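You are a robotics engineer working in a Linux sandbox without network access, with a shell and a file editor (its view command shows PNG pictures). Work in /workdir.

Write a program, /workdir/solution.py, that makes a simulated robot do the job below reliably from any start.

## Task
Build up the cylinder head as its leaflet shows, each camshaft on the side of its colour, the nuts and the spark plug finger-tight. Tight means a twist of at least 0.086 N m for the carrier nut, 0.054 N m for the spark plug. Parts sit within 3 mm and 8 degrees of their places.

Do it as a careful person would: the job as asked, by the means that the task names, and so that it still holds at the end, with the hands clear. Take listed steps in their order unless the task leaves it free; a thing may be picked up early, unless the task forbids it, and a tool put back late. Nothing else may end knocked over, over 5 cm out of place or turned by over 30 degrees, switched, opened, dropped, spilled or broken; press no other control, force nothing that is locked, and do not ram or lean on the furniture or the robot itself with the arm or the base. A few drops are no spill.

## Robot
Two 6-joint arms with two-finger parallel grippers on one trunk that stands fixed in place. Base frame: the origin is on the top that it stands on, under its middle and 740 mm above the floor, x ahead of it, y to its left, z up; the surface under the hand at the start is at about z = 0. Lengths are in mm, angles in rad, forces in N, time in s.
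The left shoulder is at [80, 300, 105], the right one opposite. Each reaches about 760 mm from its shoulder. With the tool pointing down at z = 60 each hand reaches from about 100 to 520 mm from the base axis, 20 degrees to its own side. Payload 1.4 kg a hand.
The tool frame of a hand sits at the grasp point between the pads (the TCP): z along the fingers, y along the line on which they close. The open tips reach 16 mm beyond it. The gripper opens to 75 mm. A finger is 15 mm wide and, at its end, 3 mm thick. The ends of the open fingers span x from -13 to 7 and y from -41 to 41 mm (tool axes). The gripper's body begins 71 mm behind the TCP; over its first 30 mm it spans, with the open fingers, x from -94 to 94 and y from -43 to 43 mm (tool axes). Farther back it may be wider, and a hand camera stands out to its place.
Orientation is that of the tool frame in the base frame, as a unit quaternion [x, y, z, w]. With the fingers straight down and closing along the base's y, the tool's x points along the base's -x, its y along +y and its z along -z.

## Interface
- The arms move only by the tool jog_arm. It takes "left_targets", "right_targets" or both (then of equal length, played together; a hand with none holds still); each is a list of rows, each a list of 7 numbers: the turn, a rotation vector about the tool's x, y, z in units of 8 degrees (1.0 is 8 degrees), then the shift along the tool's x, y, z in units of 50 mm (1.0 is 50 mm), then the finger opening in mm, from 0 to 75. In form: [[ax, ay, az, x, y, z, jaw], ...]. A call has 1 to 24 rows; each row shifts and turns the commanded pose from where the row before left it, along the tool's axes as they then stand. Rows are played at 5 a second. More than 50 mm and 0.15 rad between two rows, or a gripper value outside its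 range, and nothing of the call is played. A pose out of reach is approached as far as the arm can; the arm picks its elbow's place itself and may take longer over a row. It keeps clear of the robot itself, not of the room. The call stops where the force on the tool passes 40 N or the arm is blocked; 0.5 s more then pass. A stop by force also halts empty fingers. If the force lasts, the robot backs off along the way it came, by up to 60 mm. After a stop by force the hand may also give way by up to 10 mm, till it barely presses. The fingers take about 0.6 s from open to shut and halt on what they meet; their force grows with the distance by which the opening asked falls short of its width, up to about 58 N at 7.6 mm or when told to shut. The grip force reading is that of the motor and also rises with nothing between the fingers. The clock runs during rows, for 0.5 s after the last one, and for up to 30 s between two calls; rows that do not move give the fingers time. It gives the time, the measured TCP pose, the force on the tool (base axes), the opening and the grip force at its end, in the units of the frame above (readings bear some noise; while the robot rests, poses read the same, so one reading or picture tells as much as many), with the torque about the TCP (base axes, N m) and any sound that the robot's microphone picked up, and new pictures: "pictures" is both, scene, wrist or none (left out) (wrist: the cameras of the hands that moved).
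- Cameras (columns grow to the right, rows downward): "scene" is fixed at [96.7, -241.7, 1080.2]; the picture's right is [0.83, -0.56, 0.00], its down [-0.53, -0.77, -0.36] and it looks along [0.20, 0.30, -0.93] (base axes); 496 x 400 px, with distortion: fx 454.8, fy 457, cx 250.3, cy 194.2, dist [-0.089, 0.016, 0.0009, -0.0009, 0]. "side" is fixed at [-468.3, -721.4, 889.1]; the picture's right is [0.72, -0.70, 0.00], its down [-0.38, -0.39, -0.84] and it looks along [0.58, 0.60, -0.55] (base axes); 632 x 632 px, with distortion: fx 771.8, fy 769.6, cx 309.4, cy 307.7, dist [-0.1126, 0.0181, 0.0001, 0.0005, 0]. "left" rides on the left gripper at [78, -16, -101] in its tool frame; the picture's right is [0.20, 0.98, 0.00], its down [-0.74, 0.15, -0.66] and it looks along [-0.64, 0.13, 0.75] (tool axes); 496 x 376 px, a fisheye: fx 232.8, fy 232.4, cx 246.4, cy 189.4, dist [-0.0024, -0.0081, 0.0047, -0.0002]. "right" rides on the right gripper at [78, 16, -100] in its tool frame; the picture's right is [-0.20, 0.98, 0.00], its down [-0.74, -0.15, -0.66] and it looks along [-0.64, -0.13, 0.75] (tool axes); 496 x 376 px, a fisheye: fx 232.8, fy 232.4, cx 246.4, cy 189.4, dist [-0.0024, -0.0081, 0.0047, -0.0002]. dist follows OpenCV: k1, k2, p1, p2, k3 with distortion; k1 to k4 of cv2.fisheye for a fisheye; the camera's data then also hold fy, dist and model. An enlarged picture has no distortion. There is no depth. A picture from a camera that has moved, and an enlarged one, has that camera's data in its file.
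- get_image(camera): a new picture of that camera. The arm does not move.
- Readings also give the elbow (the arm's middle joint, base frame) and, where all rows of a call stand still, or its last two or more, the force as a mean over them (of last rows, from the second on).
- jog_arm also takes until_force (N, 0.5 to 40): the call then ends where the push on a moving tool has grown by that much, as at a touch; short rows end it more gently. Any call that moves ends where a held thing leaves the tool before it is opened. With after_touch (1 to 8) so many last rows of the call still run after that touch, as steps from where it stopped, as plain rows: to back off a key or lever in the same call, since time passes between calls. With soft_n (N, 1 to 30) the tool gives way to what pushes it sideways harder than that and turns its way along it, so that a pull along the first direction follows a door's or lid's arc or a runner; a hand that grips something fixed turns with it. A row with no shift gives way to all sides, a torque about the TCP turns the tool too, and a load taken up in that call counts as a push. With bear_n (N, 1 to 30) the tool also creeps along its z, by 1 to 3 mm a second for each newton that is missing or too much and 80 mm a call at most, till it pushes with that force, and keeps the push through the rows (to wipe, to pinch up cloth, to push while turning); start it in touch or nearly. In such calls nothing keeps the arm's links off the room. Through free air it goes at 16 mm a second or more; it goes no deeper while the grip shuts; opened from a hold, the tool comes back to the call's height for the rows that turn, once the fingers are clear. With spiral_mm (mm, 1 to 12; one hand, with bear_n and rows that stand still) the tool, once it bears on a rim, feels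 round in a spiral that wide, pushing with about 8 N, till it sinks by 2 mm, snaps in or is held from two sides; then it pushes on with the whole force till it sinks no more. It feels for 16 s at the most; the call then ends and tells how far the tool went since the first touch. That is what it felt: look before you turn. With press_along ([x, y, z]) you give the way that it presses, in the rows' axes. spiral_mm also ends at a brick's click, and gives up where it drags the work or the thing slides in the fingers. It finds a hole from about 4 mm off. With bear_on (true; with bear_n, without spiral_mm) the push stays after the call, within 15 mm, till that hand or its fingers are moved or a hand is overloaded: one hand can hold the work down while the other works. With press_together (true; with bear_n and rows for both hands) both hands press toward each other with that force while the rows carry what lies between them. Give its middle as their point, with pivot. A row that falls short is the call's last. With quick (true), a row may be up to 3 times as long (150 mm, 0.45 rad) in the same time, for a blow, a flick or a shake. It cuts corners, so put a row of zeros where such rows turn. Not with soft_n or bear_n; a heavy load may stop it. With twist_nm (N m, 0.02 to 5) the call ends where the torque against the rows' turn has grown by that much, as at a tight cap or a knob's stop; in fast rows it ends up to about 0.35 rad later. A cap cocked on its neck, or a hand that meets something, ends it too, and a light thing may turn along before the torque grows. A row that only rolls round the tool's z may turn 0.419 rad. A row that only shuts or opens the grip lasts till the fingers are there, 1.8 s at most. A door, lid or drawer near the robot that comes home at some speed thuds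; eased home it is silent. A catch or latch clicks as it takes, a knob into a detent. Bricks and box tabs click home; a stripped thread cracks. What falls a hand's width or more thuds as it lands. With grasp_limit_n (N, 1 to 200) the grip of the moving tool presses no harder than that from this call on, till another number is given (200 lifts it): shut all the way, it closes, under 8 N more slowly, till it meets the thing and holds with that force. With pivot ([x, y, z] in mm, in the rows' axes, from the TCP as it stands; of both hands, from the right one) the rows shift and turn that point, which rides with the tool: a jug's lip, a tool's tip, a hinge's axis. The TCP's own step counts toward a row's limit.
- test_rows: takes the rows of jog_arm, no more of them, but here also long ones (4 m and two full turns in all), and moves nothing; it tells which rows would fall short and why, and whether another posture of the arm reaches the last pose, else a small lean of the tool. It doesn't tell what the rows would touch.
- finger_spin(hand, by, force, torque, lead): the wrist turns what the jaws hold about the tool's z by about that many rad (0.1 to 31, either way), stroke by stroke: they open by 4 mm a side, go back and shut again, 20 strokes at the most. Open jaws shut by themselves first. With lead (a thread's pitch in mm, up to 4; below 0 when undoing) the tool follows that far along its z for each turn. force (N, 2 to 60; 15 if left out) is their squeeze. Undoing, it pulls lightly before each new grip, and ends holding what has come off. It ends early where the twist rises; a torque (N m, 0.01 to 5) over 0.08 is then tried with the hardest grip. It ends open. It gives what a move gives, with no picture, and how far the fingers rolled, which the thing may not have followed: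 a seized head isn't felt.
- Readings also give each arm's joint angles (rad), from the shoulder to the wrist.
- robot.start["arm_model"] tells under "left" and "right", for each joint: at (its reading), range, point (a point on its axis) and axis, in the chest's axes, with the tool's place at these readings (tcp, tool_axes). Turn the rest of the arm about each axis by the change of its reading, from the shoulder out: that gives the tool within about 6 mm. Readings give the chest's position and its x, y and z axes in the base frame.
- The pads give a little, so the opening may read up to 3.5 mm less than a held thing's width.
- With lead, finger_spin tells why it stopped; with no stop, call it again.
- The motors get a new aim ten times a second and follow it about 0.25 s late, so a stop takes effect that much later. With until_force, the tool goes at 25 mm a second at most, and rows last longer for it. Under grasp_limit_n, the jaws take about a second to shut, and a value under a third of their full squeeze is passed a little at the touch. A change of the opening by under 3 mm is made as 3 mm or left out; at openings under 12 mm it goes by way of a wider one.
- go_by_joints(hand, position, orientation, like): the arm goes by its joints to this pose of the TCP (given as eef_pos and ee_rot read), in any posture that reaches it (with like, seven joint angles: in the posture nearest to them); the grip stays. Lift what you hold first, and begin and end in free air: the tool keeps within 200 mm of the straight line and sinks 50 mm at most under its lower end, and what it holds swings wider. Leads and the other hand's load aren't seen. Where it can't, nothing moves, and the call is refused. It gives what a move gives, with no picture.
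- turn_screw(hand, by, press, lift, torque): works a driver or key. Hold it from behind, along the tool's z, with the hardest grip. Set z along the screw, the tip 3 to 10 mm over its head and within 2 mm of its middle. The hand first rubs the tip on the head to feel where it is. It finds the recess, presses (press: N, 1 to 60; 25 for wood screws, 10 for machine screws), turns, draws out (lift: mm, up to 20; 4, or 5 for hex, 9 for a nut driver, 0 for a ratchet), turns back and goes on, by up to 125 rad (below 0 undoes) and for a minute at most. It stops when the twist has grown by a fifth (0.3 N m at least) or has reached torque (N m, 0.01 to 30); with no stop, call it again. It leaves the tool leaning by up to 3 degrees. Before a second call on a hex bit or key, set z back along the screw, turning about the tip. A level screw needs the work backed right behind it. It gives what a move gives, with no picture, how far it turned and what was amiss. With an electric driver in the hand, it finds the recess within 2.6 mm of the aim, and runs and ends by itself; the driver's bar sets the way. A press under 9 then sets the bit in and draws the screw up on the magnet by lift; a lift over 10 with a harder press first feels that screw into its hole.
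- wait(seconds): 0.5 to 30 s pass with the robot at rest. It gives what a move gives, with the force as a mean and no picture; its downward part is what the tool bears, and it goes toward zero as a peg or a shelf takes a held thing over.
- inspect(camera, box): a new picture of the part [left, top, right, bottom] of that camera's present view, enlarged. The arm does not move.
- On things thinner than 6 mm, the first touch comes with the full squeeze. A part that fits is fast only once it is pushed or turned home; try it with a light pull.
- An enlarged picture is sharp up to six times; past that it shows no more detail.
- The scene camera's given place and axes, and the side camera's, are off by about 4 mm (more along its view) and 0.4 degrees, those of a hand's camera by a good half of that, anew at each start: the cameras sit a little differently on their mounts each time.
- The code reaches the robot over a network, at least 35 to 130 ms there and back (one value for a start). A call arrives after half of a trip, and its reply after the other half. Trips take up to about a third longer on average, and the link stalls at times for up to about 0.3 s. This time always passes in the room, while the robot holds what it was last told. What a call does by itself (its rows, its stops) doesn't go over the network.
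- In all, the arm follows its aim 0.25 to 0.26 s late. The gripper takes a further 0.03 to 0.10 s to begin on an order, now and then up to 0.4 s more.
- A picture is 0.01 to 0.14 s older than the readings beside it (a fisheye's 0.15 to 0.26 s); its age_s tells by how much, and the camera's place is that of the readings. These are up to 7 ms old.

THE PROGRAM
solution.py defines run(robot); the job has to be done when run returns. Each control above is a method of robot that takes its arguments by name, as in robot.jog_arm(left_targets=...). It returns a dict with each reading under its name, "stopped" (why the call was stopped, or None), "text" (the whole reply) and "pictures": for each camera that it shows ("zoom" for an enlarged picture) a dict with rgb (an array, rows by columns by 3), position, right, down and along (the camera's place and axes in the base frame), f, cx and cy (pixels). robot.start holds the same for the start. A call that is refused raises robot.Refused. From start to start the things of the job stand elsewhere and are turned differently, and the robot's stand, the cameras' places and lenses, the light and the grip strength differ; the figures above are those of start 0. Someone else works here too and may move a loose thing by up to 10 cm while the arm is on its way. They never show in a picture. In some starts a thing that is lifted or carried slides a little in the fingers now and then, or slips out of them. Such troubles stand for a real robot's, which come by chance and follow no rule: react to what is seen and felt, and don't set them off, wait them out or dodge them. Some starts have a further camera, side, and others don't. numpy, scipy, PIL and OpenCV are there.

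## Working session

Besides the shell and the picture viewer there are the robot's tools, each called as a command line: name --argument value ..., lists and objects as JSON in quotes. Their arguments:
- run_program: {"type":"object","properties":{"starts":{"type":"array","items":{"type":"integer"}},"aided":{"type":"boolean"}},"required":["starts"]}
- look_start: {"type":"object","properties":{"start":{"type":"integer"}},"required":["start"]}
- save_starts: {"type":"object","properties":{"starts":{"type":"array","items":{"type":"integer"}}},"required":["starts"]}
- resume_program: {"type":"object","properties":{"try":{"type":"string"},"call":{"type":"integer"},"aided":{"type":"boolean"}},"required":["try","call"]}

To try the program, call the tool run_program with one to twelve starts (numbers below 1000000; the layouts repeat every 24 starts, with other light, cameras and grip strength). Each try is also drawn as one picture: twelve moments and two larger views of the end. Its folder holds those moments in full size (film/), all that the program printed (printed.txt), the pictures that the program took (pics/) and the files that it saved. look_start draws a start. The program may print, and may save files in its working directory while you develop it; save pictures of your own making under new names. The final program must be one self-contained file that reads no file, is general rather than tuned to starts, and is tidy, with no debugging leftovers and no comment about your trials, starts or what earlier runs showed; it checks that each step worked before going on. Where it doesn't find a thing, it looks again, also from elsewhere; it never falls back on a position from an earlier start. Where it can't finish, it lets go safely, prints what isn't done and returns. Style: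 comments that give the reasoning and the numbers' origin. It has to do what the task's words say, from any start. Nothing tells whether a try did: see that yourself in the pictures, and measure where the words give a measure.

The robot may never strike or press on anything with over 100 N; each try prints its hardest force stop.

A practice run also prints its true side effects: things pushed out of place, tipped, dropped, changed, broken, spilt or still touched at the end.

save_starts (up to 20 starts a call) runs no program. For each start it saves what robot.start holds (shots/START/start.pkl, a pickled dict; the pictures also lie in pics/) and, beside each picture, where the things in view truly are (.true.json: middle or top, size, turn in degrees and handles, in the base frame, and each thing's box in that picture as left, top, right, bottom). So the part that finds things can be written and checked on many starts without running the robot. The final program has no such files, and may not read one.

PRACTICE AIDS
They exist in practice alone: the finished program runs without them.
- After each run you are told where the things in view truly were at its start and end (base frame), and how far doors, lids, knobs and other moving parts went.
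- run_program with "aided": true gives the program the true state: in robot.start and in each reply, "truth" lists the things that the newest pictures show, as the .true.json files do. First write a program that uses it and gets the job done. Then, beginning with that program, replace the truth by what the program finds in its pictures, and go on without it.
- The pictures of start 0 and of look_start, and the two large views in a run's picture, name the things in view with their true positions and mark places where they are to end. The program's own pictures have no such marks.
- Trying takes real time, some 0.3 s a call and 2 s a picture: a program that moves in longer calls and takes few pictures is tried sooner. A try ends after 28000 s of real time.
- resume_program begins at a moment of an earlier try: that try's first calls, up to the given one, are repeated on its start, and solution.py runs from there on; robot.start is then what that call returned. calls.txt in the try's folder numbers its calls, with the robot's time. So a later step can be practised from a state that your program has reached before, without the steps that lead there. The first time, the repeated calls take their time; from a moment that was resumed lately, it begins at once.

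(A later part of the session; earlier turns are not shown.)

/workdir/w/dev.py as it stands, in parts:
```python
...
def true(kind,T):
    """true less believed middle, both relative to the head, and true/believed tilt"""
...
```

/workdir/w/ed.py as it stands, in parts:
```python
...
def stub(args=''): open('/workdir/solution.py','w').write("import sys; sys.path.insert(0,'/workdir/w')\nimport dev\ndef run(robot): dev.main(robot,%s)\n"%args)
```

run_program --starts '[39,15,37,38,43,46,8,41]' --aided true

```text
start 39: the program ran to its end; ended at 256 s after 152 calls; force stops 0; side effects: none; picture: runs/045_start39/film.png
truly, at the start (base frame, mm): blue inlet camshaft middle [447.0, 353.0, 34.0], turned -87.0 degrees; red exhaust camshaft middle [131.0, 102.0, 18.0], turned 2.0 degrees; bucket tappet middle [524.0, 374.0, 11.0], turned -137.0 degrees; bucket tappet middle [235.0, 109.0, 11.0], turned 104.0 degrees; bucket tappet middle [248.0, 253.0, 11.0], turned -3.0 degrees; bucket tappet middle [518.0, 131.0, 11.0], turned 63.0 degrees; dowel pin middle [313.0, -96.0, 12.0], turned -133.0 degrees; cam carrier middle [440.0, -22.0, 9.0], turned 88.0 degrees; dowel pin middle [498.0, 91.0, 12.0], turned -116.0 degrees; cam carrier middle [138.0, -101.0, 9.0], turned -140.0 degrees; carrier nut middle [260.0, -71.0, 6.0], turned -55.0 degrees; carrier nut middle [232.0, 171.0, 6.0], turned 69.0 degrees; carrier nut middle [301.0, -37.0, 6.0], turned 106.0 degrees; carrier nut middle [330.0, -145.0, 6.0], turned 50.0 degrees; spark plug middle [469.0, -147.0, 48.0], turned -92.0 degrees; double sliding gear middle [370.0, -330.0, 29.0], turned -90.0 degrees
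truly, at the end (base frame, mm): blue inlet camshaft middle [447.0, 353.0, 34.0], turned -87.0 degrees; red exhaust camshaft middle [131.0, 102.0, 18.0], turned 2.0 degrees; bucket tappet middle [524.0, 374.0, 11.0], turned -137.0 degrees; bucket tappet middle [235.0, 109.0, 11.0], turned 104.0 degrees; bucket tappet middle [248.0, 253.0, 11.0], turned -3.0 degrees; bucket tappet middle [518.0, 131.0, 11.0], turned 63.0 degrees; dowel pin middle [313.0, -96.0, 12.0], turned -133.0 degrees; cam carrier middle [440.0, -22.0, 9.0], turned 88.0 degrees; dowel pin middle [498.0, 91.0, 12.0], turned -116.0 degrees; cam carrier middle [138.0, -101.0, 9.0], turned -140.0 degrees; carrier nut middle [260.0, -71.0, 6.0], turned -55.0 degrees; carrier nut middle [232.0, 171.0, 6.0], turned 69.0 degrees; carrier nut middle [301.0, -37.0, 6.0], turned 106.0 degrees; carrier nut middle [330.0, -145.0, 6.0], turned 50.0 degrees; spark plug middle [365.0, 130.0, 104.0], turned -151.0 degrees
IMPASSE 4 limit
END ok 0 calls 152 real 301 cpu 74

start 15: the program ran to its end; ended at 217 s after 139 calls; force stops 0; side effects: none; picture: runs/045_start15/film.png
truly, at the start (base frame, mm): blue inlet camshaft middle [447.0, 353.0, 34.0], turned -87.0 degrees; red exhaust camshaft middle [131.0, 102.0, 18.0], turned 2.0 degrees; bucket tappet middle [524.0, 374.0, 11.0], turned -137.0 degrees; bucket tappet middle [235.0, 109.0, 11.0], turned 104.0 degrees; bucket tappet middle [248.0, 253.0, 11.0], turned -3.0 degrees; bucket tappet middle [518.0, 131.0, 11.0], turned 63.0 degrees; dowel pin middle [313.0, -96.0, 12.0], turned -133.0 degrees; cam carrier middle [440.0, -22.0, 9.0], turned 88.0 degrees; dowel pin middle [498.0, 91.0, 12.0], turned -116.0 degrees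; cam carrier middle [138.0, -101.0, 9.0], turned -140.0 degrees; carrier nut middle [260.0, -71.0, 6.0], turned -55.0 degrees; carrier nut middle [232.0, 171.0, 6.0], turned 69.0 degrees; carrier nut middle [301.0, -37.0, 6.0], turned 106.0 degrees; carrier nut middle [330.0, -145.0, 6.0], turned 50.0 degrees; spark plug middle [469.0, -147.0, 48.0], turned -92.0 degrees; double sliding gear middle [370.0, -330.0, 29.0], turned -90.0 degrees
truly, at the end (base frame, mm): blue inlet camshaft middle [447.0, 353.0, 34.0], turned -87.0 degrees; red exhaust camshaft middle [131.0, 102.0, 18.0], turned 2.0 degrees; bucket tappet middle [524.0, 374.0, 11.0], turned -137.0 degrees; bucket tappet middle [235.0, 109.0, 11.0], turned 104.0 degrees; bucket tappet middle [248.0, 253.0, 11.0], turned -3.0 degrees; bucket tappet middle [518.0, 131.0, 11.0], turned 63.0 degrees; dowel pin middle [313.0, -96.0, 12.0], turned -133.0 degrees; cam carrier middle [440.0, -22.0, 9.0], turned 88.0 degrees; dowel pin middle [498.0, 91.0, 12.0], turned -116.0 degrees; cam carrier middle [138.0, -101.0, 9.0], turned -140.0 degrees; carrier nut middle [260.0, -71.0, 6.0], turned -55.0 degrees; carrier nut middle [232.0, 171.0, 6.0], turned 69.0 degrees; carrier nut middle [301.0, -37.0, 6.0], turned 106.0 degrees; carrier nut middle [330.0, -145.0, 6.0], turned 50.0 degrees; spark plug middle [365.0, 130.0, 104.0], turned -157.0 degrees
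IMPASSE 4 limit
END ok 0 calls 139 real 264 cpu 53

start 37: the program ran to its end; ended at 237 s after 153 calls; force stops 0; side effects: none; picture: runs/045_start37/film.png
truly, at the start (base frame, mm): blue inlet camshaft middle [464.0, 295.0, 34.0], turned -101.0 degrees; red exhaust camshaft middle [223.0, 330.0, 18.0], turned 102.0 degrees; bucket tappet middle [528.0, 168.0, 11.0], turned -43.0 degrees; bucket tappet middle [254.0, 253.0, 11.0], turned 73.0 degrees; bucket tappet middle [240.0, 157.0, 11.0], turned 52.0 degrees; bucket tappet middle [258.0, 38.0, 11.0], turned 101.0 degrees; dowel pin middle [478.0, 193.0, 12.0], turned 120.0 degrees; cam carrier middle [215.0, 17.0, 9.0], turned 2.0 degrees; dowel pin middle [377.0, 185.0, 12.0], turned 150.0 degrees; cam carrier middle [267.0, -124.0, 9.0], turned 118.0 degrees; carrier nut middle [520.0, 1.0, 6.0], turned 147.0 degrees; carrier nut middle [297.0, 215.0, 6.0], turned -35.0 degrees; carrier nut middle [510.0, 73.0, 6.0], turned -112.0 degrees; carrier nut middle [192.0, 219.0, 6.0], turned -53.0 degrees; spark plug middle [391.0, -181.0, 48.0], turned -97.0 degrees; large golden gear middle [377.0, -285.0, 19.0], turned -90.0 degrees
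truly, at the end (base frame, mm): blue inlet camshaft middle [464.0, 295.0, 34.0], turned -101.0 degrees; red exhaust camshaft middle [223.0, 330.0, 18.0], turned 102.0 degrees; bucket tappet middle [528.0, 168.0, 11.0], turned -43.0 degrees; bucket tappet middle [254.0, 253.0, 11.0], turned 73.0 degrees; bucket tappet middle [240.0, 157.0, 11.0], turned 52.0 degrees; bucket tappet middle [258.0, 38.0, 11.0], turned 101.0 degrees; dowel pin middle [478.0, 193.0, 12.0], turned 120.0 degrees; cam carrier middle [215.0, 17.0, 9.0], turned 2.0 degrees; dowel pin middle [377.0, 185.0, 12.0], turned 150.0 degrees; cam carrier middle [267.0, -124.0, 9.0], turned 118.0 degrees; carrier nut middle [520.0, 1.0, 6.0], turned 147.0 degrees; carrier nut middle [297.0, 215.0, 6.0], turned -35.0 degrees; carrier nut middle [510.0, 73.0, 6.0], turned -112.0 degrees; carrier nut middle [192.0, 219.0, 6.0], turned -53.0 degrees; spark plug middle [365.0, 80.0, 104.0], turned -155.0 degrees
IMPASSE 4 limit
END ok 0 calls 153 real 249 cpu 46

start 38: the program ran to its end; ended at 272 s after 164 calls; force stops 0; side effects: none; picture: runs/045_start38/film.png
truly, at the start (base frame, mm): blue inlet camshaft middle [479.0, 290.0, 34.0], turned -85.0 degrees; red exhaust camshaft middle [215.0, 167.0, 18.0], turned -160.0 degrees; bucket tappet middle [257.0, 341.0, 11.0], turned 47.0 degrees; bucket tappet middle [524.0, 80.0, 11.0], turned 171.0 degrees; bucket tappet middle [316.0, 299.0, 11.0], turned -76.0 degrees; bucket tappet middle [262.0, 251.0, 11.0], turned 137.0 degrees; dowel pin middle [494.0, 169.0, 12.0], turned -53.0 degrees; cam carrier middle [165.0, 33.0, 9.0], turned 86.0 degrees; dowel pin middle [258.0, -92.0, 12.0], turned 146.0 degrees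; cam carrier middle [462.0, -210.0, 9.0], turned 98.0 degrees; carrier nut middle [158.0, -195.0, 6.0], turned -52.0 degrees; carrier nut middle [327.0, -57.0, 6.0], turned -141.0 degrees; carrier nut middle [306.0, -98.0, 6.0], turned 168.0 degrees; carrier nut middle [375.0, -43.0, 6.0], turned 114.0 degrees; spark plug middle [450.0, -131.0, 48.0], turned -110.0 degrees; large golden gear middle [377.0, -285.0, 19.0], turned -90.0 degrees
truly, at the end (base frame, mm): blue inlet camshaft middle [479.0, 290.0, 34.0], turned -85.0 degrees; red exhaust camshaft middle [215.0, 167.0, 18.0], turned -160.0 degrees; bucket tappet middle [257.0, 341.0, 11.0], turned 47.0 degrees; bucket tappet middle [524.0, 80.0, 11.0], turned 171.0 degrees; bucket tappet middle [316.0, 299.0, 11.0], turned -76.0 degrees; bucket tappet middle [262.0, 251.0, 11.0], turned 137.0 degrees; dowel pin middle [494.0, 169.0, 12.0], turned -53.0 degrees; cam carrier middle [165.0, 33.0, 9.0], turned 86.0 degrees; dowel pin middle [258.0, -92.0, 12.0], turned 146.0 degrees; cam carrier middle [462.0, -210.0, 9.0], turned 98.0 degrees; carrier nut middle [158.0, -195.0, 6.0], turned -52.0 degrees; carrier nut middle [327.0, -57.0, 6.0], turned -141.0 degrees; carrier nut middle [306.0, -98.0, 6.0], turned 168.0 degrees; carrier nut middle [375.0, -43.0, 6.0], turned 114.0 degrees; spark plug middle [365.0, 80.0, 104.0], turned -165.0 degrees
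IMPASSE 4 limit
END ok 0 calls 164 real 285 cpu 56

start 43: the program ran to its end; ended at 216 s after 139 calls; force stops 0; side effects: none; picture: runs/045_start43/film.png
truly, at the start (base frame, mm): blue inlet camshaft middle [501.0, 315.0, 34.0], turned -100.0 degrees; red exhaust camshaft middle [418.0, 329.0, 34.0], turned -100.0 degrees; bucket tappet middle [296.0, 349.0, 11.0], turned 22.0 degrees; bucket tappet middle [297.0, 277.0, 11.0], turned -111.0 degrees; bucket tappet middle [143.0, 234.0, 11.0], turned 122.0 degrees; bucket tappet middle [514.0, 155.0, 11.0], turned 176.0 degrees; dowel pin middle [226.0, 218.0, 12.0], turned 6.0 degrees; cam carrier middle [241.0, 23.0, 9.0], turned 61.0 degrees; dowel pin middle [596.0, -104.0, 12.0], turned -17.0 degrees; cam carrier middle [316.0, -72.0, 9.0], turned -115.0 degrees; carrier nut middle [410.0, -26.0, 6.0], turned 134.0 degrees; carrier nut middle [202.0, 182.0, 6.0], turned 24.0 degrees; carrier nut middle [438.0, -122.0, 6.0], turned -73.0 degrees; carrier nut middle [485.0, 80.0, 6.0], turned 117.0 degrees; spark plug middle [511.0, -59.0, 48.0], turned -90.0 degrees; double sliding gear middle [370.0, -330.0, 29.0], turned -90.0 degrees
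truly, at the end (base frame, mm): blue inlet camshaft middle [501.0, 315.0, 34.0], turned -100.0 degrees; red exhaust camshaft middle [418.0, 329.0, 34.0], turned -100.0 degrees; bucket tappet middle [296.0, 349.0, 11.0], turned 22.0 degrees; bucket tappet middle [297.0, 277.0, 11.0], turned -111.0 degrees; bucket tappet middle [143.0, 234.0, 11.0], turned 122.0 degrees; bucket tappet middle [514.0, 155.0, 11.0], turned 176.0 degrees; dowel pin middle [226.0, 218.0, 12.0], turned 6.0 degrees; cam carrier middle [241.0, 23.0, 9.0], turned 61.0 degrees; dowel pin middle [596.0, -104.0, 12.0], turned -17.0 degrees; cam carrier middle [316.0, -72.0, 9.0], turned -115.0 degrees; carrier nut middle [410.0, -26.0, 6.0], turned 134.0 degrees; carrier nut middle [202.0, 182.0, 6.0], turned 24.0 degrees; carrier nut middle [438.0, -122.0, 6.0], turned -73.0 degrees; carrier nut middle [485.0, 80.0, 6.0], turned 117.0 degrees; spark plug middle [365.0, 130.0, 104.0], turned -165.0 degrees
IMPASSE 4 limit
END ok 0 calls 139 real 260 cpu 51

start 46: the program ran to its end; ended at 233 s after 145 calls; force stops 0; side effects: none; picture: runs/045_start46/film.png
truly, at the start (base frame, mm): blue inlet camshaft middle [222.0, 107.0, 23.0], turned 2.0 degrees; red exhaust camshaft middle [428.0, 309.0, 34.0], turned -86.0 degrees; bucket tappet middle [503.0, 94.0, 11.0], turned 148.0 degrees; bucket tappet middle [246.0, 201.0, 11.0], turned 28.0 degrees; bucket tappet middle [197.0, 317.0, 11.0], turned -35.0 degrees; bucket tappet middle [139.0, 7.0, 11.0], turned 49.0 degrees; dowel pin middle [417.0, -140.0, 12.0], turned -156.0 degrees; cam carrier middle [354.0, -56.0, 9.0], turned -99.0 degrees; dowel pin middle [515.0, 15.0, 12.0], turned -34.0 degrees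; cam carrier middle [279.0, -129.0, 9.0], turned 75.0 degrees; carrier nut middle [243.0, -25.0, 6.0], turned -154.0 degrees; carrier nut middle [168.0, -99.0, 6.0], turned 97.0 degrees; carrier nut middle [256.0, -187.0, 6.0], turned -99.0 degrees; carrier nut middle [130.0, 194.0, 6.0], turned 24.0 degrees; spark plug middle [483.0, -118.0, 48.0], turned -107.0 degrees; large golden gear middle [377.0, -285.0, 19.0], turned -90.0 degrees
truly, at the end (base frame, mm): blue inlet camshaft middle [222.0, 107.0, 23.0], turned 2.0 degrees; red exhaust camshaft middle [428.0, 309.0, 34.0], turned -86.0 degrees; bucket tappet middle [503.0, 94.0, 11.0], turned 148.0 degrees; bucket tappet middle [246.0, 201.0, 11.0], turned 28.0 degrees; bucket tappet middle [197.0, 317.0, 11.0], turned -35.0 degrees; bucket tappet middle [139.0, 7.0, 11.0], turned 49.0 degrees; dowel pin middle [417.0, -140.0, 12.0], turned -156.0 degrees; cam carrier middle [354.0, -56.0, 9.0], turned -99.0 degrees; dowel pin middle [515.0, 15.0, 12.0], turned -34.0 degrees; cam carrier middle [279.0, -129.0, 9.0], turned 75.0 degrees; carrier nut middle [243.0, -25.0, 6.0], turned -154.0 degrees; carrier nut middle [168.0, -99.0, 6.0], turned 97.0 degrees; carrier nut middle [256.0, -187.0, 6.0], turned -99.0 degrees; carrier nut middle [130.0, 194.0, 6.0], turned 24.0 degrees; spark plug middle [365.0, 80.0, 104.0], turned -166.0 degrees
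IMPASSE 4 limit
END ok 0 calls 145 real 270 cpu 54

start 8: the program ran to its end; ended at 259 s after 167 calls; force stops 0; side effects: none; picture: runs/045_start8/film.png
truly, at the start (base frame, mm): blue inlet camshaft middle [408.0, 583.0, 34.0], turned -91.0 degrees; red exhaust camshaft middle [142.0, 580.0, 18.0], turned -123.0 degrees; bucket tappet middle [129.0, 415.0, 11.0], turned -154.0 degrees; bucket tappet middle [532.0, 572.0, 11.0], turned 158.0 degrees; bucket tappet middle [486.0, 642.0, 11.0], turned 162.0 degrees; bucket tappet middle [248.0, 385.0, 11.0], turned 170.0 degrees; dowel pin middle [267.0, 134.0, 12.0], turned 27.0 degrees; cam carrier middle [384.0, 229.0, 9.0], turned 112.0 degrees; dowel pin middle [414.0, 477.0, 12.0], turned 97.0 degrees; cam carrier middle [161.0, 182.0, 9.0], turned 156.0 degrees; carrier nut middle [568.0, 97.0, 6.0], turned 92.0 degrees; carrier nut middle [536.0, 148.0, 6.0], turned -67.0 degrees; carrier nut middle [423.0, 139.0, 6.0], turned 51.0 degrees; carrier nut middle [243.0, 283.0, 6.0], turned -54.0 degrees; spark plug middle [487.0, 142.0, 48.0], turned -90.0 degrees; gearbox mainshaft middle [365.0, -200.0, 104.0], turned -90.0 degrees
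truly, at the end (base frame, mm): blue inlet camshaft middle [408.0, 583.0, 34.0], turned -91.0 degrees; red exhaust camshaft middle [142.0, 580.0, 18.0], turned -123.0 degrees; bucket tappet middle [129.0, 415.0, 11.0], turned -154.0 degrees; bucket tappet middle [532.0, 572.0, 11.0], turned 158.0 degrees; bucket tappet middle [486.0, 642.0, 11.0], turned 162.0 degrees; bucket tappet middle [248.0, 385.0, 11.0], turned 170.0 degrees; dowel pin middle [267.0, 134.0, 12.0], turned 27.0 degrees; cam carrier middle [384.0, 229.0, 9.0], turned 112.0 degrees; dowel pin middle [414.0, 477.0, 12.0], turned 97.0 degrees; cam carrier middle [161.0, 182.0, 9.0], turned 156.0 degrees; carrier nut middle [568.0, 97.0, 6.0], turned 92.0 degrees; carrier nut middle [536.0, 148.0, 6.0], turned -67.0 degrees; carrier nut middle [423.0, 139.0, 6.0], turned 51.0 degrees; carrier nut middle [243.0, 283.0, 6.0], turned -54.0 degrees; spark plug middle [365.0, 380.0, 104.0], turned -149.0 degrees
IMPASSE 4 limit
END ok 0 calls 167 real 288 cpu 57

start 41: the program ran to its end; ended at 466 s after 173 calls; force stops 0; side effects: none; picture: runs/045_start41/film.png
truly, at the start (base frame, mm): blue inlet camshaft middle [424.0, 604.0, 34.0], turned -93.0 degrees; red exhaust camshaft middle [340.0, 609.0, 34.0], turned -93.0 degrees; bucket tappet middle [493.0, 499.0, 11.0], turned -158.0 degrees; bucket tappet middle [292.0, 208.0, 11.0], turned 75.0 degrees; bucket tappet middle [123.0, 559.0, 11.0], turned -126.0 degrees; bucket tappet middle [327.0, 483.0, 11.0], turned 76.0 degrees; dowel pin middle [201.0, 347.0, 12.0], turned 29.0 degrees; cam carrier middle [188.0, 432.0, 9.0], turned 95.0 degrees; dowel pin middle [515.0, 437.0, 12.0], turned 22.0 degrees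; cam carrier middle [399.0, 218.0, 9.0], turned -38.0 degrees; carrier nut middle [191.0, 127.0, 6.0], turned -124.0 degrees; carrier nut middle [280.0, 253.0, 6.0], turned 82.0 degrees; carrier nut middle [503.0, 340.0, 6.0], turned 0.0 degrees; carrier nut middle [257.0, 368.0, 6.0], turned 50.0 degrees; spark plug middle [499.0, 208.0, 48.0], turned -88.0 degrees; gearbox mainshaft middle [365.0, -200.0, 104.0], turned -90.0 degrees
truly, at the end (base frame, mm): blue inlet camshaft middle [424.0, 604.0, 34.0], turned -93.0 degrees; red exhaust camshaft middle [340.0, 609.0, 34.0], turned -93.0 degrees; bucket tappet middle [493.0, 499.0, 11.0], turned -158.0 degrees; bucket tappet middle [292.0, 208.0, 11.0], turned 75.0 degrees; bucket tappet middle [123.0, 559.0, 11.0], turned -126.0 degrees; bucket tappet middle [327.0, 483.0, 11.0], turned 76.0 degrees; dowel pin middle [201.0, 347.0, 12.0], turned 29.0 degrees; cam carrier middle [188.0, 432.0, 9.0], turned 95.0 degrees; dowel pin middle [515.0, 437.0, 12.0], turned 22.0 degrees; cam carrier middle [399.0, 218.0, 9.0], turned -38.0 degrees; carrier nut middle [191.0, 127.0, 6.0], turned -124.0 degrees; carrier nut middle [280.0, 253.0, 6.0], turned 82.0 degrees; carrier nut middle [503.0, 340.0, 6.0], turned 0.0 degrees; carrier nut middle [257.0, 368.0, 6.0], turned 50.0 degrees; spark plug middle [365.0, 380.0, 104.0], turned -165.0 degrees; end cover middle [295.0, -560.0, 14.0], turned -90.0 degrees
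IMPASSE 4 limit
END ok 0 calls 173 real 513 cpu 251
```

```bash
cd /workdir; for d in runs/045*; do echo $d; grep -E "fetch|gauge0|gauge2|dip|did not| z " $d/log.txt | sed -E 's/tilt//g; s/\| T \[[^]]*\]//g' | awk '/gauge0/{printf "%s g0 %s %s%s%s%s |",$1,$3,$5,$6,$7,$8;next}{print}' | cut -c1-170; done; grep -E "faint|found|look|SURVEY" runs/045_start{41,39,8}/log.txt | cut -c18-120 | grep -v "0.[789][0-9]$"
```

```text
runs/045_start15
62  fetch spark plug [476. -150. 47.] left grasp 5 5.08 9.58
82 g0 -0.41 [-2.5-2.0.3]7/2 |84    gauge2 0.55 -0.76 [0.68 0.56 -0.47]  off [-0.6 -1.1 1.4]  7/6  off [-0. -0.6 1.1]  7/6
91 g0 -0.45 [-0.3-1.50.3]2/2 |93    gauge2 0.22 -0.31 [0.73 0.58 -0.37]  off [0.1 -0.8 0.9]  2/2  off [0.3 -0.7 0.8]  2/2
100 g0 -0.14 [-0.2-0.30.6]4/1 |102    gauge2 0.38 -0.54 [0.84 0.37 -0.39]  off [-0. -0.3 1.1]  4/2  off [0.4 -0.1 0.9]  4/2
109 g0 -0.43 [-0.1-0.20.3]4/2 |111    gauge2 0.19 -0.26 [0.84 0.37 -0.39]  off [0.2 -0.1 0.9]  4/2  off [0.4 -0. 0.8]  4/2
118 g0 -0.08 [-0.4-1.20.6]5/1 |120    gauge2 0.21 -0.30 [0.84 0.37 -0.39]  off [0.3 -0.7 0.9]  5/2  off [0.6 -0.5 0.8]  5/2
127     dip 0.30 [1.46 0.5 3.56]  off [0.2 0.2 -0.3]  5/1
128     z -3.20 [2.23 0.64 3.44] [0.9, -2.4, 0.9]  off [0.1 -0.7 -0.1]  4/1
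129     z -6.70 [-0.72 0.3 -0.63] [-2.6, -0.2, 5.0]  off [1. -0. 0.9]  0/1
runs/045_start37
61  fetch spark plug [399. -184. 47.] left grasp 4 4.38 8.00
84 g0 1.60 [-2.6-0.82.3]2/1 |86    gauge2 1.71 -2.23 [0.66 0.52 -0.54]  off [-3. -1.5 2.4]  2/2  off [-1.5 -0.4 1.2]  2/2
93 g0 0.76 [-1.4-0.71.4]1/1 |95    gauge2 1.03 -1.32 [0.76 0.33 -0.56]  off [-1.3 -1.1 1.7]  1/1  off [-0.3 -0.6 1. ]  1/1
102 g0 -0.31 [0.80.50.4]1/1 |104    gauge2 0.29 -0.37 [0.76 0.33 -0.56]  off [-0. -0.5 1. ]  1/1  off [0.3 -0.4 0.8]  1/1
113 g0 0.45 [-0.1-0.41.1]2/2 |115    gauge2 0.53 -0.67 [0.75 0.32 -0.58]  off [-0.4 0. 1.2]  2/2  off [0.1 0.2 0.8]  2/2
122 g0 0.12 [1.21.70.8]1/1 |124    gauge2 0.16 -0.21 [0.76 0.32 -0.57]  off [0.2 0.4 0.8]  1/1  off [0.4 0.5 0.7]  1/1
141     dip 0.30 [-1.86 1.25 -0.37]  off [1. -0.2 0.7]  0/2
142     z -3.20 [-0.07 0.61 -0.54] [1.6, -2.5, 3.5]  off [0.1 -0.5 0.8]  0/0
143     z -6.70 [-0.43 -0.36 -0.5 ] [0.0, -1.3, 6.9]  off [0.5 0.4 0.8]  0/0
runs/045_start38
84  fetch spark plug [441. -133. 47.] left grasp 4 4.11 7.66
87  fetch spark plug [445. -139. 47.] left grasp 4 4.24 7.80
106 g0 0.82 [-1.2-0.11.5]2/1 |108    gauge2 0.73 -0.94 [0.66 0.5 -0.56]  off [-1. -0.4 1.4]  2/1  off [-0.4 0.1 0.9]  2/1
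117 g0 0.27 [0.40.41.] |119    gauge2 -0.01 0.01 [0.76 0.31 -0.57]  off [-0.1 -0.2 0.7]  3/2  off [-0.1 -0.2 0.7]  3/2
126 g0 0.22 [-0.3-0.0.9]2/1 |128    gauge2 0.04 -0.05 [0.77 0.32 -0.56]  off [-0.4 0.1 0.7]  2/1  off [-0.3 0.1 0.7]  2/1
137 g0 0.02 [0.70.70.7]2/1 |139    gauge2 0.01 -0.01 [0.76 0.31 -0.56]  off [0.2 0.1 0.7]  2/1  off [0.2 0.1 0.7]  2/1
146 g0 0.08 [0.50.80.8]2/1 |148    gauge2 -0.02 0.03 [0.77 0.31 -0.56]  off [-0.3 0.2 0.7]  2/1  off [-0.3 0.2 0.7]  2/1
153     dip 0.30 [0.67 1.06 3.46]  off [-0. -0.8 -0.2]  2/1
154     z -3.20 [-0.96 -0.2 -0.29] [4.0, -2.6, 1.3]  off [0.9 0.3 0.6]  0/0
155     z -6.70 [-0.24 -0.34 -0.27] [2.2, -3.7, 3.9]  off [0.4 0.3 0.6]  0/0
runs/045_start39
73  fetch spark plug [466. -147. 47.] left grasp 4 5.70 9.16
94 g0 1.12 [-0.8-2.1.8]4/2 |96    gauge2 1.00 -1.27 [0.66 0.49 -0.57]  off [-1.2 -1.8 1.7]  4/2  off [-0.4 -1.2 1. ]  4/2
103 g0 0.05 [-0.70.60.7]4/1 |105    gauge2 0.48 -0.61 [0.77 0.3 -0.57]  off [-0.8 -0.2 1.2]  4/1  off [-0.3 -0. 0.8]  4/1
114 g0 0.15 [-0.41.10.9]6/2 |116    gauge2 0.19 -0.24 [0.76 0.29 -0.58]  off [0.1 0.3 1. ]  6/5  off [0.3 0.4 0.9]  6/5
123 g0 -0.34 [-1.40.40.4]5/2 |125    gauge2 0.20 -0.26 [0.79 0.33 -0.52]  off [-1.1 -0.3 0.9]  5/2  off [-0.9 -0.2 0.8]  5/2
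132 g0 -0.30 [-1.4-0.20.4]4/1 |134    gauge2 0.17 -0.23 [0.8 0.3 -0.51]  off [-0.1 -0.2 0.9]  4/1  off [0.1 -0.2 0.7]  4/1
140     dip 0.30 [1.59 0.15 3.08]  off [0.4 0.1 0.2]  4/0
141     z -3.20 [-0.33 0.37 -0.4 ] [0.6, -2.7, 2.1]  off [0.5 -0.3 0.7]  0/0
142     z -6.70 [-0.68 -0.47 -0.06] [-0.6, -2.0, 6.4]  off [0.9 0.6 0.4]  0/0
runs/045_start41
87  fetch spark plug [493. 207. 47.] left grasp 1 1.96 3.38
112 g0 0.67 [0.20.71.4]2/2 |114    gauge2 -0.47 0.48 [0.03 0.57 -0.82]  off [0.3 0.8 0.2]  2/2  off [0.2 0.5 0.6]  2/2
121 g0 0.44 [0.1-0.1.2]2/1 |123    gauge2 -0.14 0.14 [0.32 0.47 -0.82]  off [0.3 0. 0.6]  2/1  off [0.3 -0. 0.7]  2/1
132 g0 1.10 [-0.10.41.8]2/2 |134    gauge2 -0.05 0.05 [0.43 0.37 -0.83]  off [-0.2 0.2 0.7]  2/2  off [-0.3 0.2 0.7]  2/2
143 g0 0.99 [0.1-0.41.7]2/2 |145    gauge2 0.03 -0.03 [0.43 0.37 -0.83]  off [-0. -0.4 0.8]  2/2  off [-0. -0.4 0.7]  2/2
154 g0 0.77 [-0.40.11.5]3/2 |156    gauge2 -0.06 0.06 [0.43 0.36 -0.83]  off [-0.3 0.1 0.7]  3/2  off [-0.3 0.1 0.7]  3/2
163     dip 0.30 [-1.71 -0.54 -0.64]  off [0.8 0.2 1. ]  0/2
164     z -3.20 [-0.19 0. -0.29] [2.7, 0.3, 2.9]  off [0.4 -0. 0.6]  0/0
165     z -6.70 [0.26 -0.03 -0.87] [-0.9, 1.0, 7.1]  off [-0. 0.1 1.2]  0/0
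runs/045_start43
60  fetch spark plug [517. -53. 47.] left grasp 4 4.16 7.64
82 g0 0.83 [-2.5-1.21.6]2/2 |84    gauge2 1.75 -2.27 [0.65 0.53 -0.55]  off [-2.6 -1.7 2.5]  2/2  off [-1.1 -0.5 1.2]  2/2
91 g0 0.37 [-1.2-0.51.1]2/2 |93    gauge2 0.99 -1.27 [0.75 0.33 -0.57]  off [-1.4 -0.8 1.7]  2/1  off [-0.5 -0.4 1. ]  2/1
100 g0 0.13 [-0.30.0.9]2/1 |102    gauge2 0.30 -0.38 [0.76 0.33 -0.56]  off [-0.1 0.1 1. ]  2/1  off [0.2 0.2 0.8]  2/1
109 g0 -0.28 [-0.11.20.4]1/1 |111    gauge2 0.47 -0.60 [0.75 0.34 -0.56]  off [0.3 0.2 1.2]  1/1  off [0.8 0.4 0.8]  1/1
120 g0 -0.30 [0.40.90.4]2/1 |122    gauge2 0.13 -0.17 [0.75 0.33 -0.57]  off [0.3 0.3 0.9]  2/1  off [0.5 0.4 0.8]  2/1
128     dip 0.30 [-0.46 -0.58 0.75]  off [0.6 0.6 0.6]  2/1
129     z -3.20 [-0.15 -1.34 -0.1 ] [3.1, -0.2, 2.1]  off [0.3 1.1 0.4]  0/0
runs/045_start46
62  fetch spark plug [494. -116. 47.] left grasp 4 4.79 8.41
87 g0 1.40 [-2.1-0.62.1]1/2 |89    gauge2 1.43 -1.83 [0.65 0.51 -0.57]  off [-2.4 -1.4 2.2]  1/1  off [-1.3 -0.5 1.1]  1/1
96 g0 0.59 [-1.1-0.51.3]2/1 |98    gauge2 0.87 -1.09 [0.74 0.33 -0.59]  off [-1.4 -0.8 1.6]  2/1  off [-0.6 -0.5 0.9]  2/1
105 g0 0.20 [-0.70.40.9]1/1 |107    gauge2 0.21 -0.27 [0.75 0.32 -0.58]  off [-0.7 0.2 0.9]  1/1  off [-0.5 0.3 0.8]  1/1
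114 g0 -0.18 [0.1-0.60.6]2/2 |116    gauge2 0.00 -0.00 [0.74 0.33 -0.58]  off [0.2 -0.5 0.7]  2/2  off [0.2 -0.5 0.7]  2/2
125 g0 -0.22 [-0.30.80.5]2/2 |127    gauge2 0.01 -0.02 [0.75 0.32 -0.58]  off [0.4 0.3 0.7]  2/2  off [0.4 0.3 0.7]  2/2
133     dip 0.30 [-0.27 -0.4 0.99]  off [-0.1 0.1 0.3]  2/1
134     z -3.20 [0.48 -0.58 -0.21] [2.0, -3.0, 2.5]  off [-0.2 0.4 0.5]  0/1
135     z -6.70 [0.47 -0.47 -0.17] [0.4, -2.9, 8.1]  off [-0.2 0.5 0.5]  0/0
runs/045_start8
53  fetch spark plug [483. 141. 47.] left grasp 1 2.04 3.45
74 g0 0.14 [0.51.50.9]2/2 |76    gauge2 -1.00 1.02 [0.02 0.56 -0.83]  off [0.4 1. -0.3]  2/2  off [0.4 0.4 0.6]  2/2
85 g0 0.85 [-0.1-0.11.6]3/2 |87    gauge2 -0.01 0.02 [0.3 0.46 -0.83]  off [-0.2 -0.2 0.7]  3/2  off [-0.2 -0.2 0.7]  3/2
96 g0 0.76 [-0.0.11.5]3/2 |98    gauge2 -0.33 0.34 [0.41 0.36 -0.84]  off [-0.2 -0.1 0.4]  3/2  off [-0.3 -0.3 0.7]  3/2
107 g0 0.79 [-0.5-0.11.5]3/2 |109    gauge2 -0.05 0.05 [0.41 0.36 -0.84]  off [-0.3 -0.1 0.7]  3/2  off [-0.3 -0.1 0.7]  3/2
118 g0 0.89 [0.60.1.6]3/2 |120    gauge2 -0.26 0.26 [0.41 0.36 -0.84]  off [0.5 -0. 0.5]  3/2  off [0.4 -0.1 0.7]  3/2
157     dip 0.30 [-2.35 0.45 -0.78]  off [1.4 -0.8 1.1]  0/2
158     z -3.20 [-0.17 -0.06 -0.63] [1.6, 0.6, 2.4]  off [0.3 0.1 0.9]  0/0
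159     z -6.70 [-0.05 -0.11 -0.71] [0.2, 0.6, 7.7]  off [0.2 0.2 1. ]  0/0
log.txt:19  found plug stand  [491. 244. 12.] 0.68
log.txt:19  found spark plug  [493. 207. 47.] 0.30
log.txt:19  found nut  [188. 129. 6.] 0.68
log.txt:19  found nut  [501. 343. 5.] 0.66
log.txt:19  found nut  [277. 256. 5.] 0.65
log.txt:40  look left [144. 405. 11.] 69.00
log.txt:40  found nut  [255. 374. 5.] 0.63
log.txt:44  look left [304. 604. 11.] 69.00
log.txt:44  found camshaft blue [421. 608. 14.] 0.33
log.txt:44  found tappet  [325. 487. 11.] 0.61
log.txt:44  faint tappet  [142. 570. 11.] 0.45
log.txt:48  look left [508. 444. 11.] 42.00
log.txt:52  look left [204. 624. 11.] 37.85
log.txt:57  look left [603. 103. 10.] 28.14
log.txt:61  look left [616. 645. 11.] 21.12
log.txt:70  look left [403. 118. 11.] 11.45
log.txt:75  look left [144. 405. 11.] 9.16
log.txt:79  look left [529. 384. 11.] 8.13
log.txt:83  look left [303. 118. 11.] 7.49
log.txt:87  look left [384. 544. 11.] 7.27
log.txt:87  found camshaft red [336. 626. 19.] 0.43
log.txt:87 SURVEY 41 err [-2.  4.] max 13 ['stand 0.68', 'FALSE dowel [514. 440.  12.] 0.78'] missed []
log.txt:22  found camshaft red [128. 97. 18.] 0.64
log.txt:22  found camshaft rest  [400. 337. 10.] 0.62
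log.txt:22  found plug stand  [467. -110. 12.] 0.62
log.txt:22  found spark plug  [466. -147. 47.] 0.64
log.txt:22  faint tappet  [434. 417. 11.] 0.36
log.txt:22  faint tappet  [433. 414. 11.] 0.34
log.txt:22  faint nut  [425. 434. 6.] 0.46
log.txt:22  faint nut  [228. 166. 6.] 0.34
log.txt:64  look left [337. 248. 11.] 34.28
log.txt:64  found nut  [225. 168. 5.] 0.63
log.txt:69  look left [615. -165. 12.] 24.23
log.txt:73  look left [585. 413. 11.] 20.56
log.txt:73  found camshaft blue [442. 351. 34.] 0.50
log.txt:73 SURVEY 39 err [-3. -3.] max 5 [' rest 0.62', 'stand 0.62'] missed []
og.txt:21  found camshaft blue [415. 596. 20.] 0.56
og.txt:21  found camshaft rest  [364. 573. 10.] 0.50
og.txt:21  found spark plug  [483. 141. 47.] 0.57
og.txt:21  found nut  [532. 147. 6.] 0.65
og.txt:21  found nut  [242. 282. 6.] 0.64
og.txt:21  found nut  [420. 139. 6.] 0.63
og.txt:21  found nut  [564. 97. 6.] 0.63
og.txt:42  look left [129. 618. 11.] 53.03
og.txt:42  found camshaft red [140. 579. 17.] 0.46
og.txt:45  look left [430. 491. 11.] 40.49
og.txt:45  found dowel brass [413. 477. 12.] 0.66
og.txt:49  look left [600. 655. 11.] 29.57
og.txt:53  look left [145. 400. 11.] 25.87
og.txt:53  found tappet  [128. 413. 11.] 0.67
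og.txt:53 SURVEY 8 err [-2. -1.] max 3 [' rest 0.50', 'stand 0.72'] missed []
```

```bash
cd /workdir/w; ./E <<'EOF'
sub('80','''        # The touch is good to 0.7 mm in height and the picture to 2 mm in depth; the flatter the ray, the less it tells.
        slide = (rim - plug)[2, 3] * ray[2] / (ray[2] ** 2 + (0.7 / 2) ** 2)
''','''        # The touch is good to 0.4 mm in height, the picture to 2 mm in depth; a flat ray lets the touch tell less.
        slide = (rim - plug)[2, 3] * ray[2] / (ray[2] ** 2 + (0.4 / 2) ** 2)
''')
sub('80','''        log("   gauge0", (rim - arm.pose @ arm.hold)[2, 3], true(PLUG, arm.pose @ arm.hold))  # DEV
''','')
sub('80','''        log("   gauge1", (rim - arm.pose @ arm.hold)[2, 3], true(PLUG, arm.pose @ arm.hold))  # DEV
''','')
stub('')
EOF
cat summ.sh
```

```text
#!/bin/bash
# brief account of runs: calls at each step, troubles
for d in "$@"; do echo -n "$(basename $d): "; awk '/SURVEY/{$1="";printf "%s; ",substr($0,1,80)} /STEP/{printf "%s@%s ",$3,$1} /TROUBLE|STOPPED|TEXT|REFUSED|cal failed/{n=$1;$1="";$2="";if($0!=p)printf "[%s%s] ",n,substr($0,1,44);else printf "+";p=$0} /deliver \[/{printf "(relay) "} /FINAL|END/{$1="";printf "%s",substr($0,1,90)} END{print ""}' $d/log.txt; done
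```

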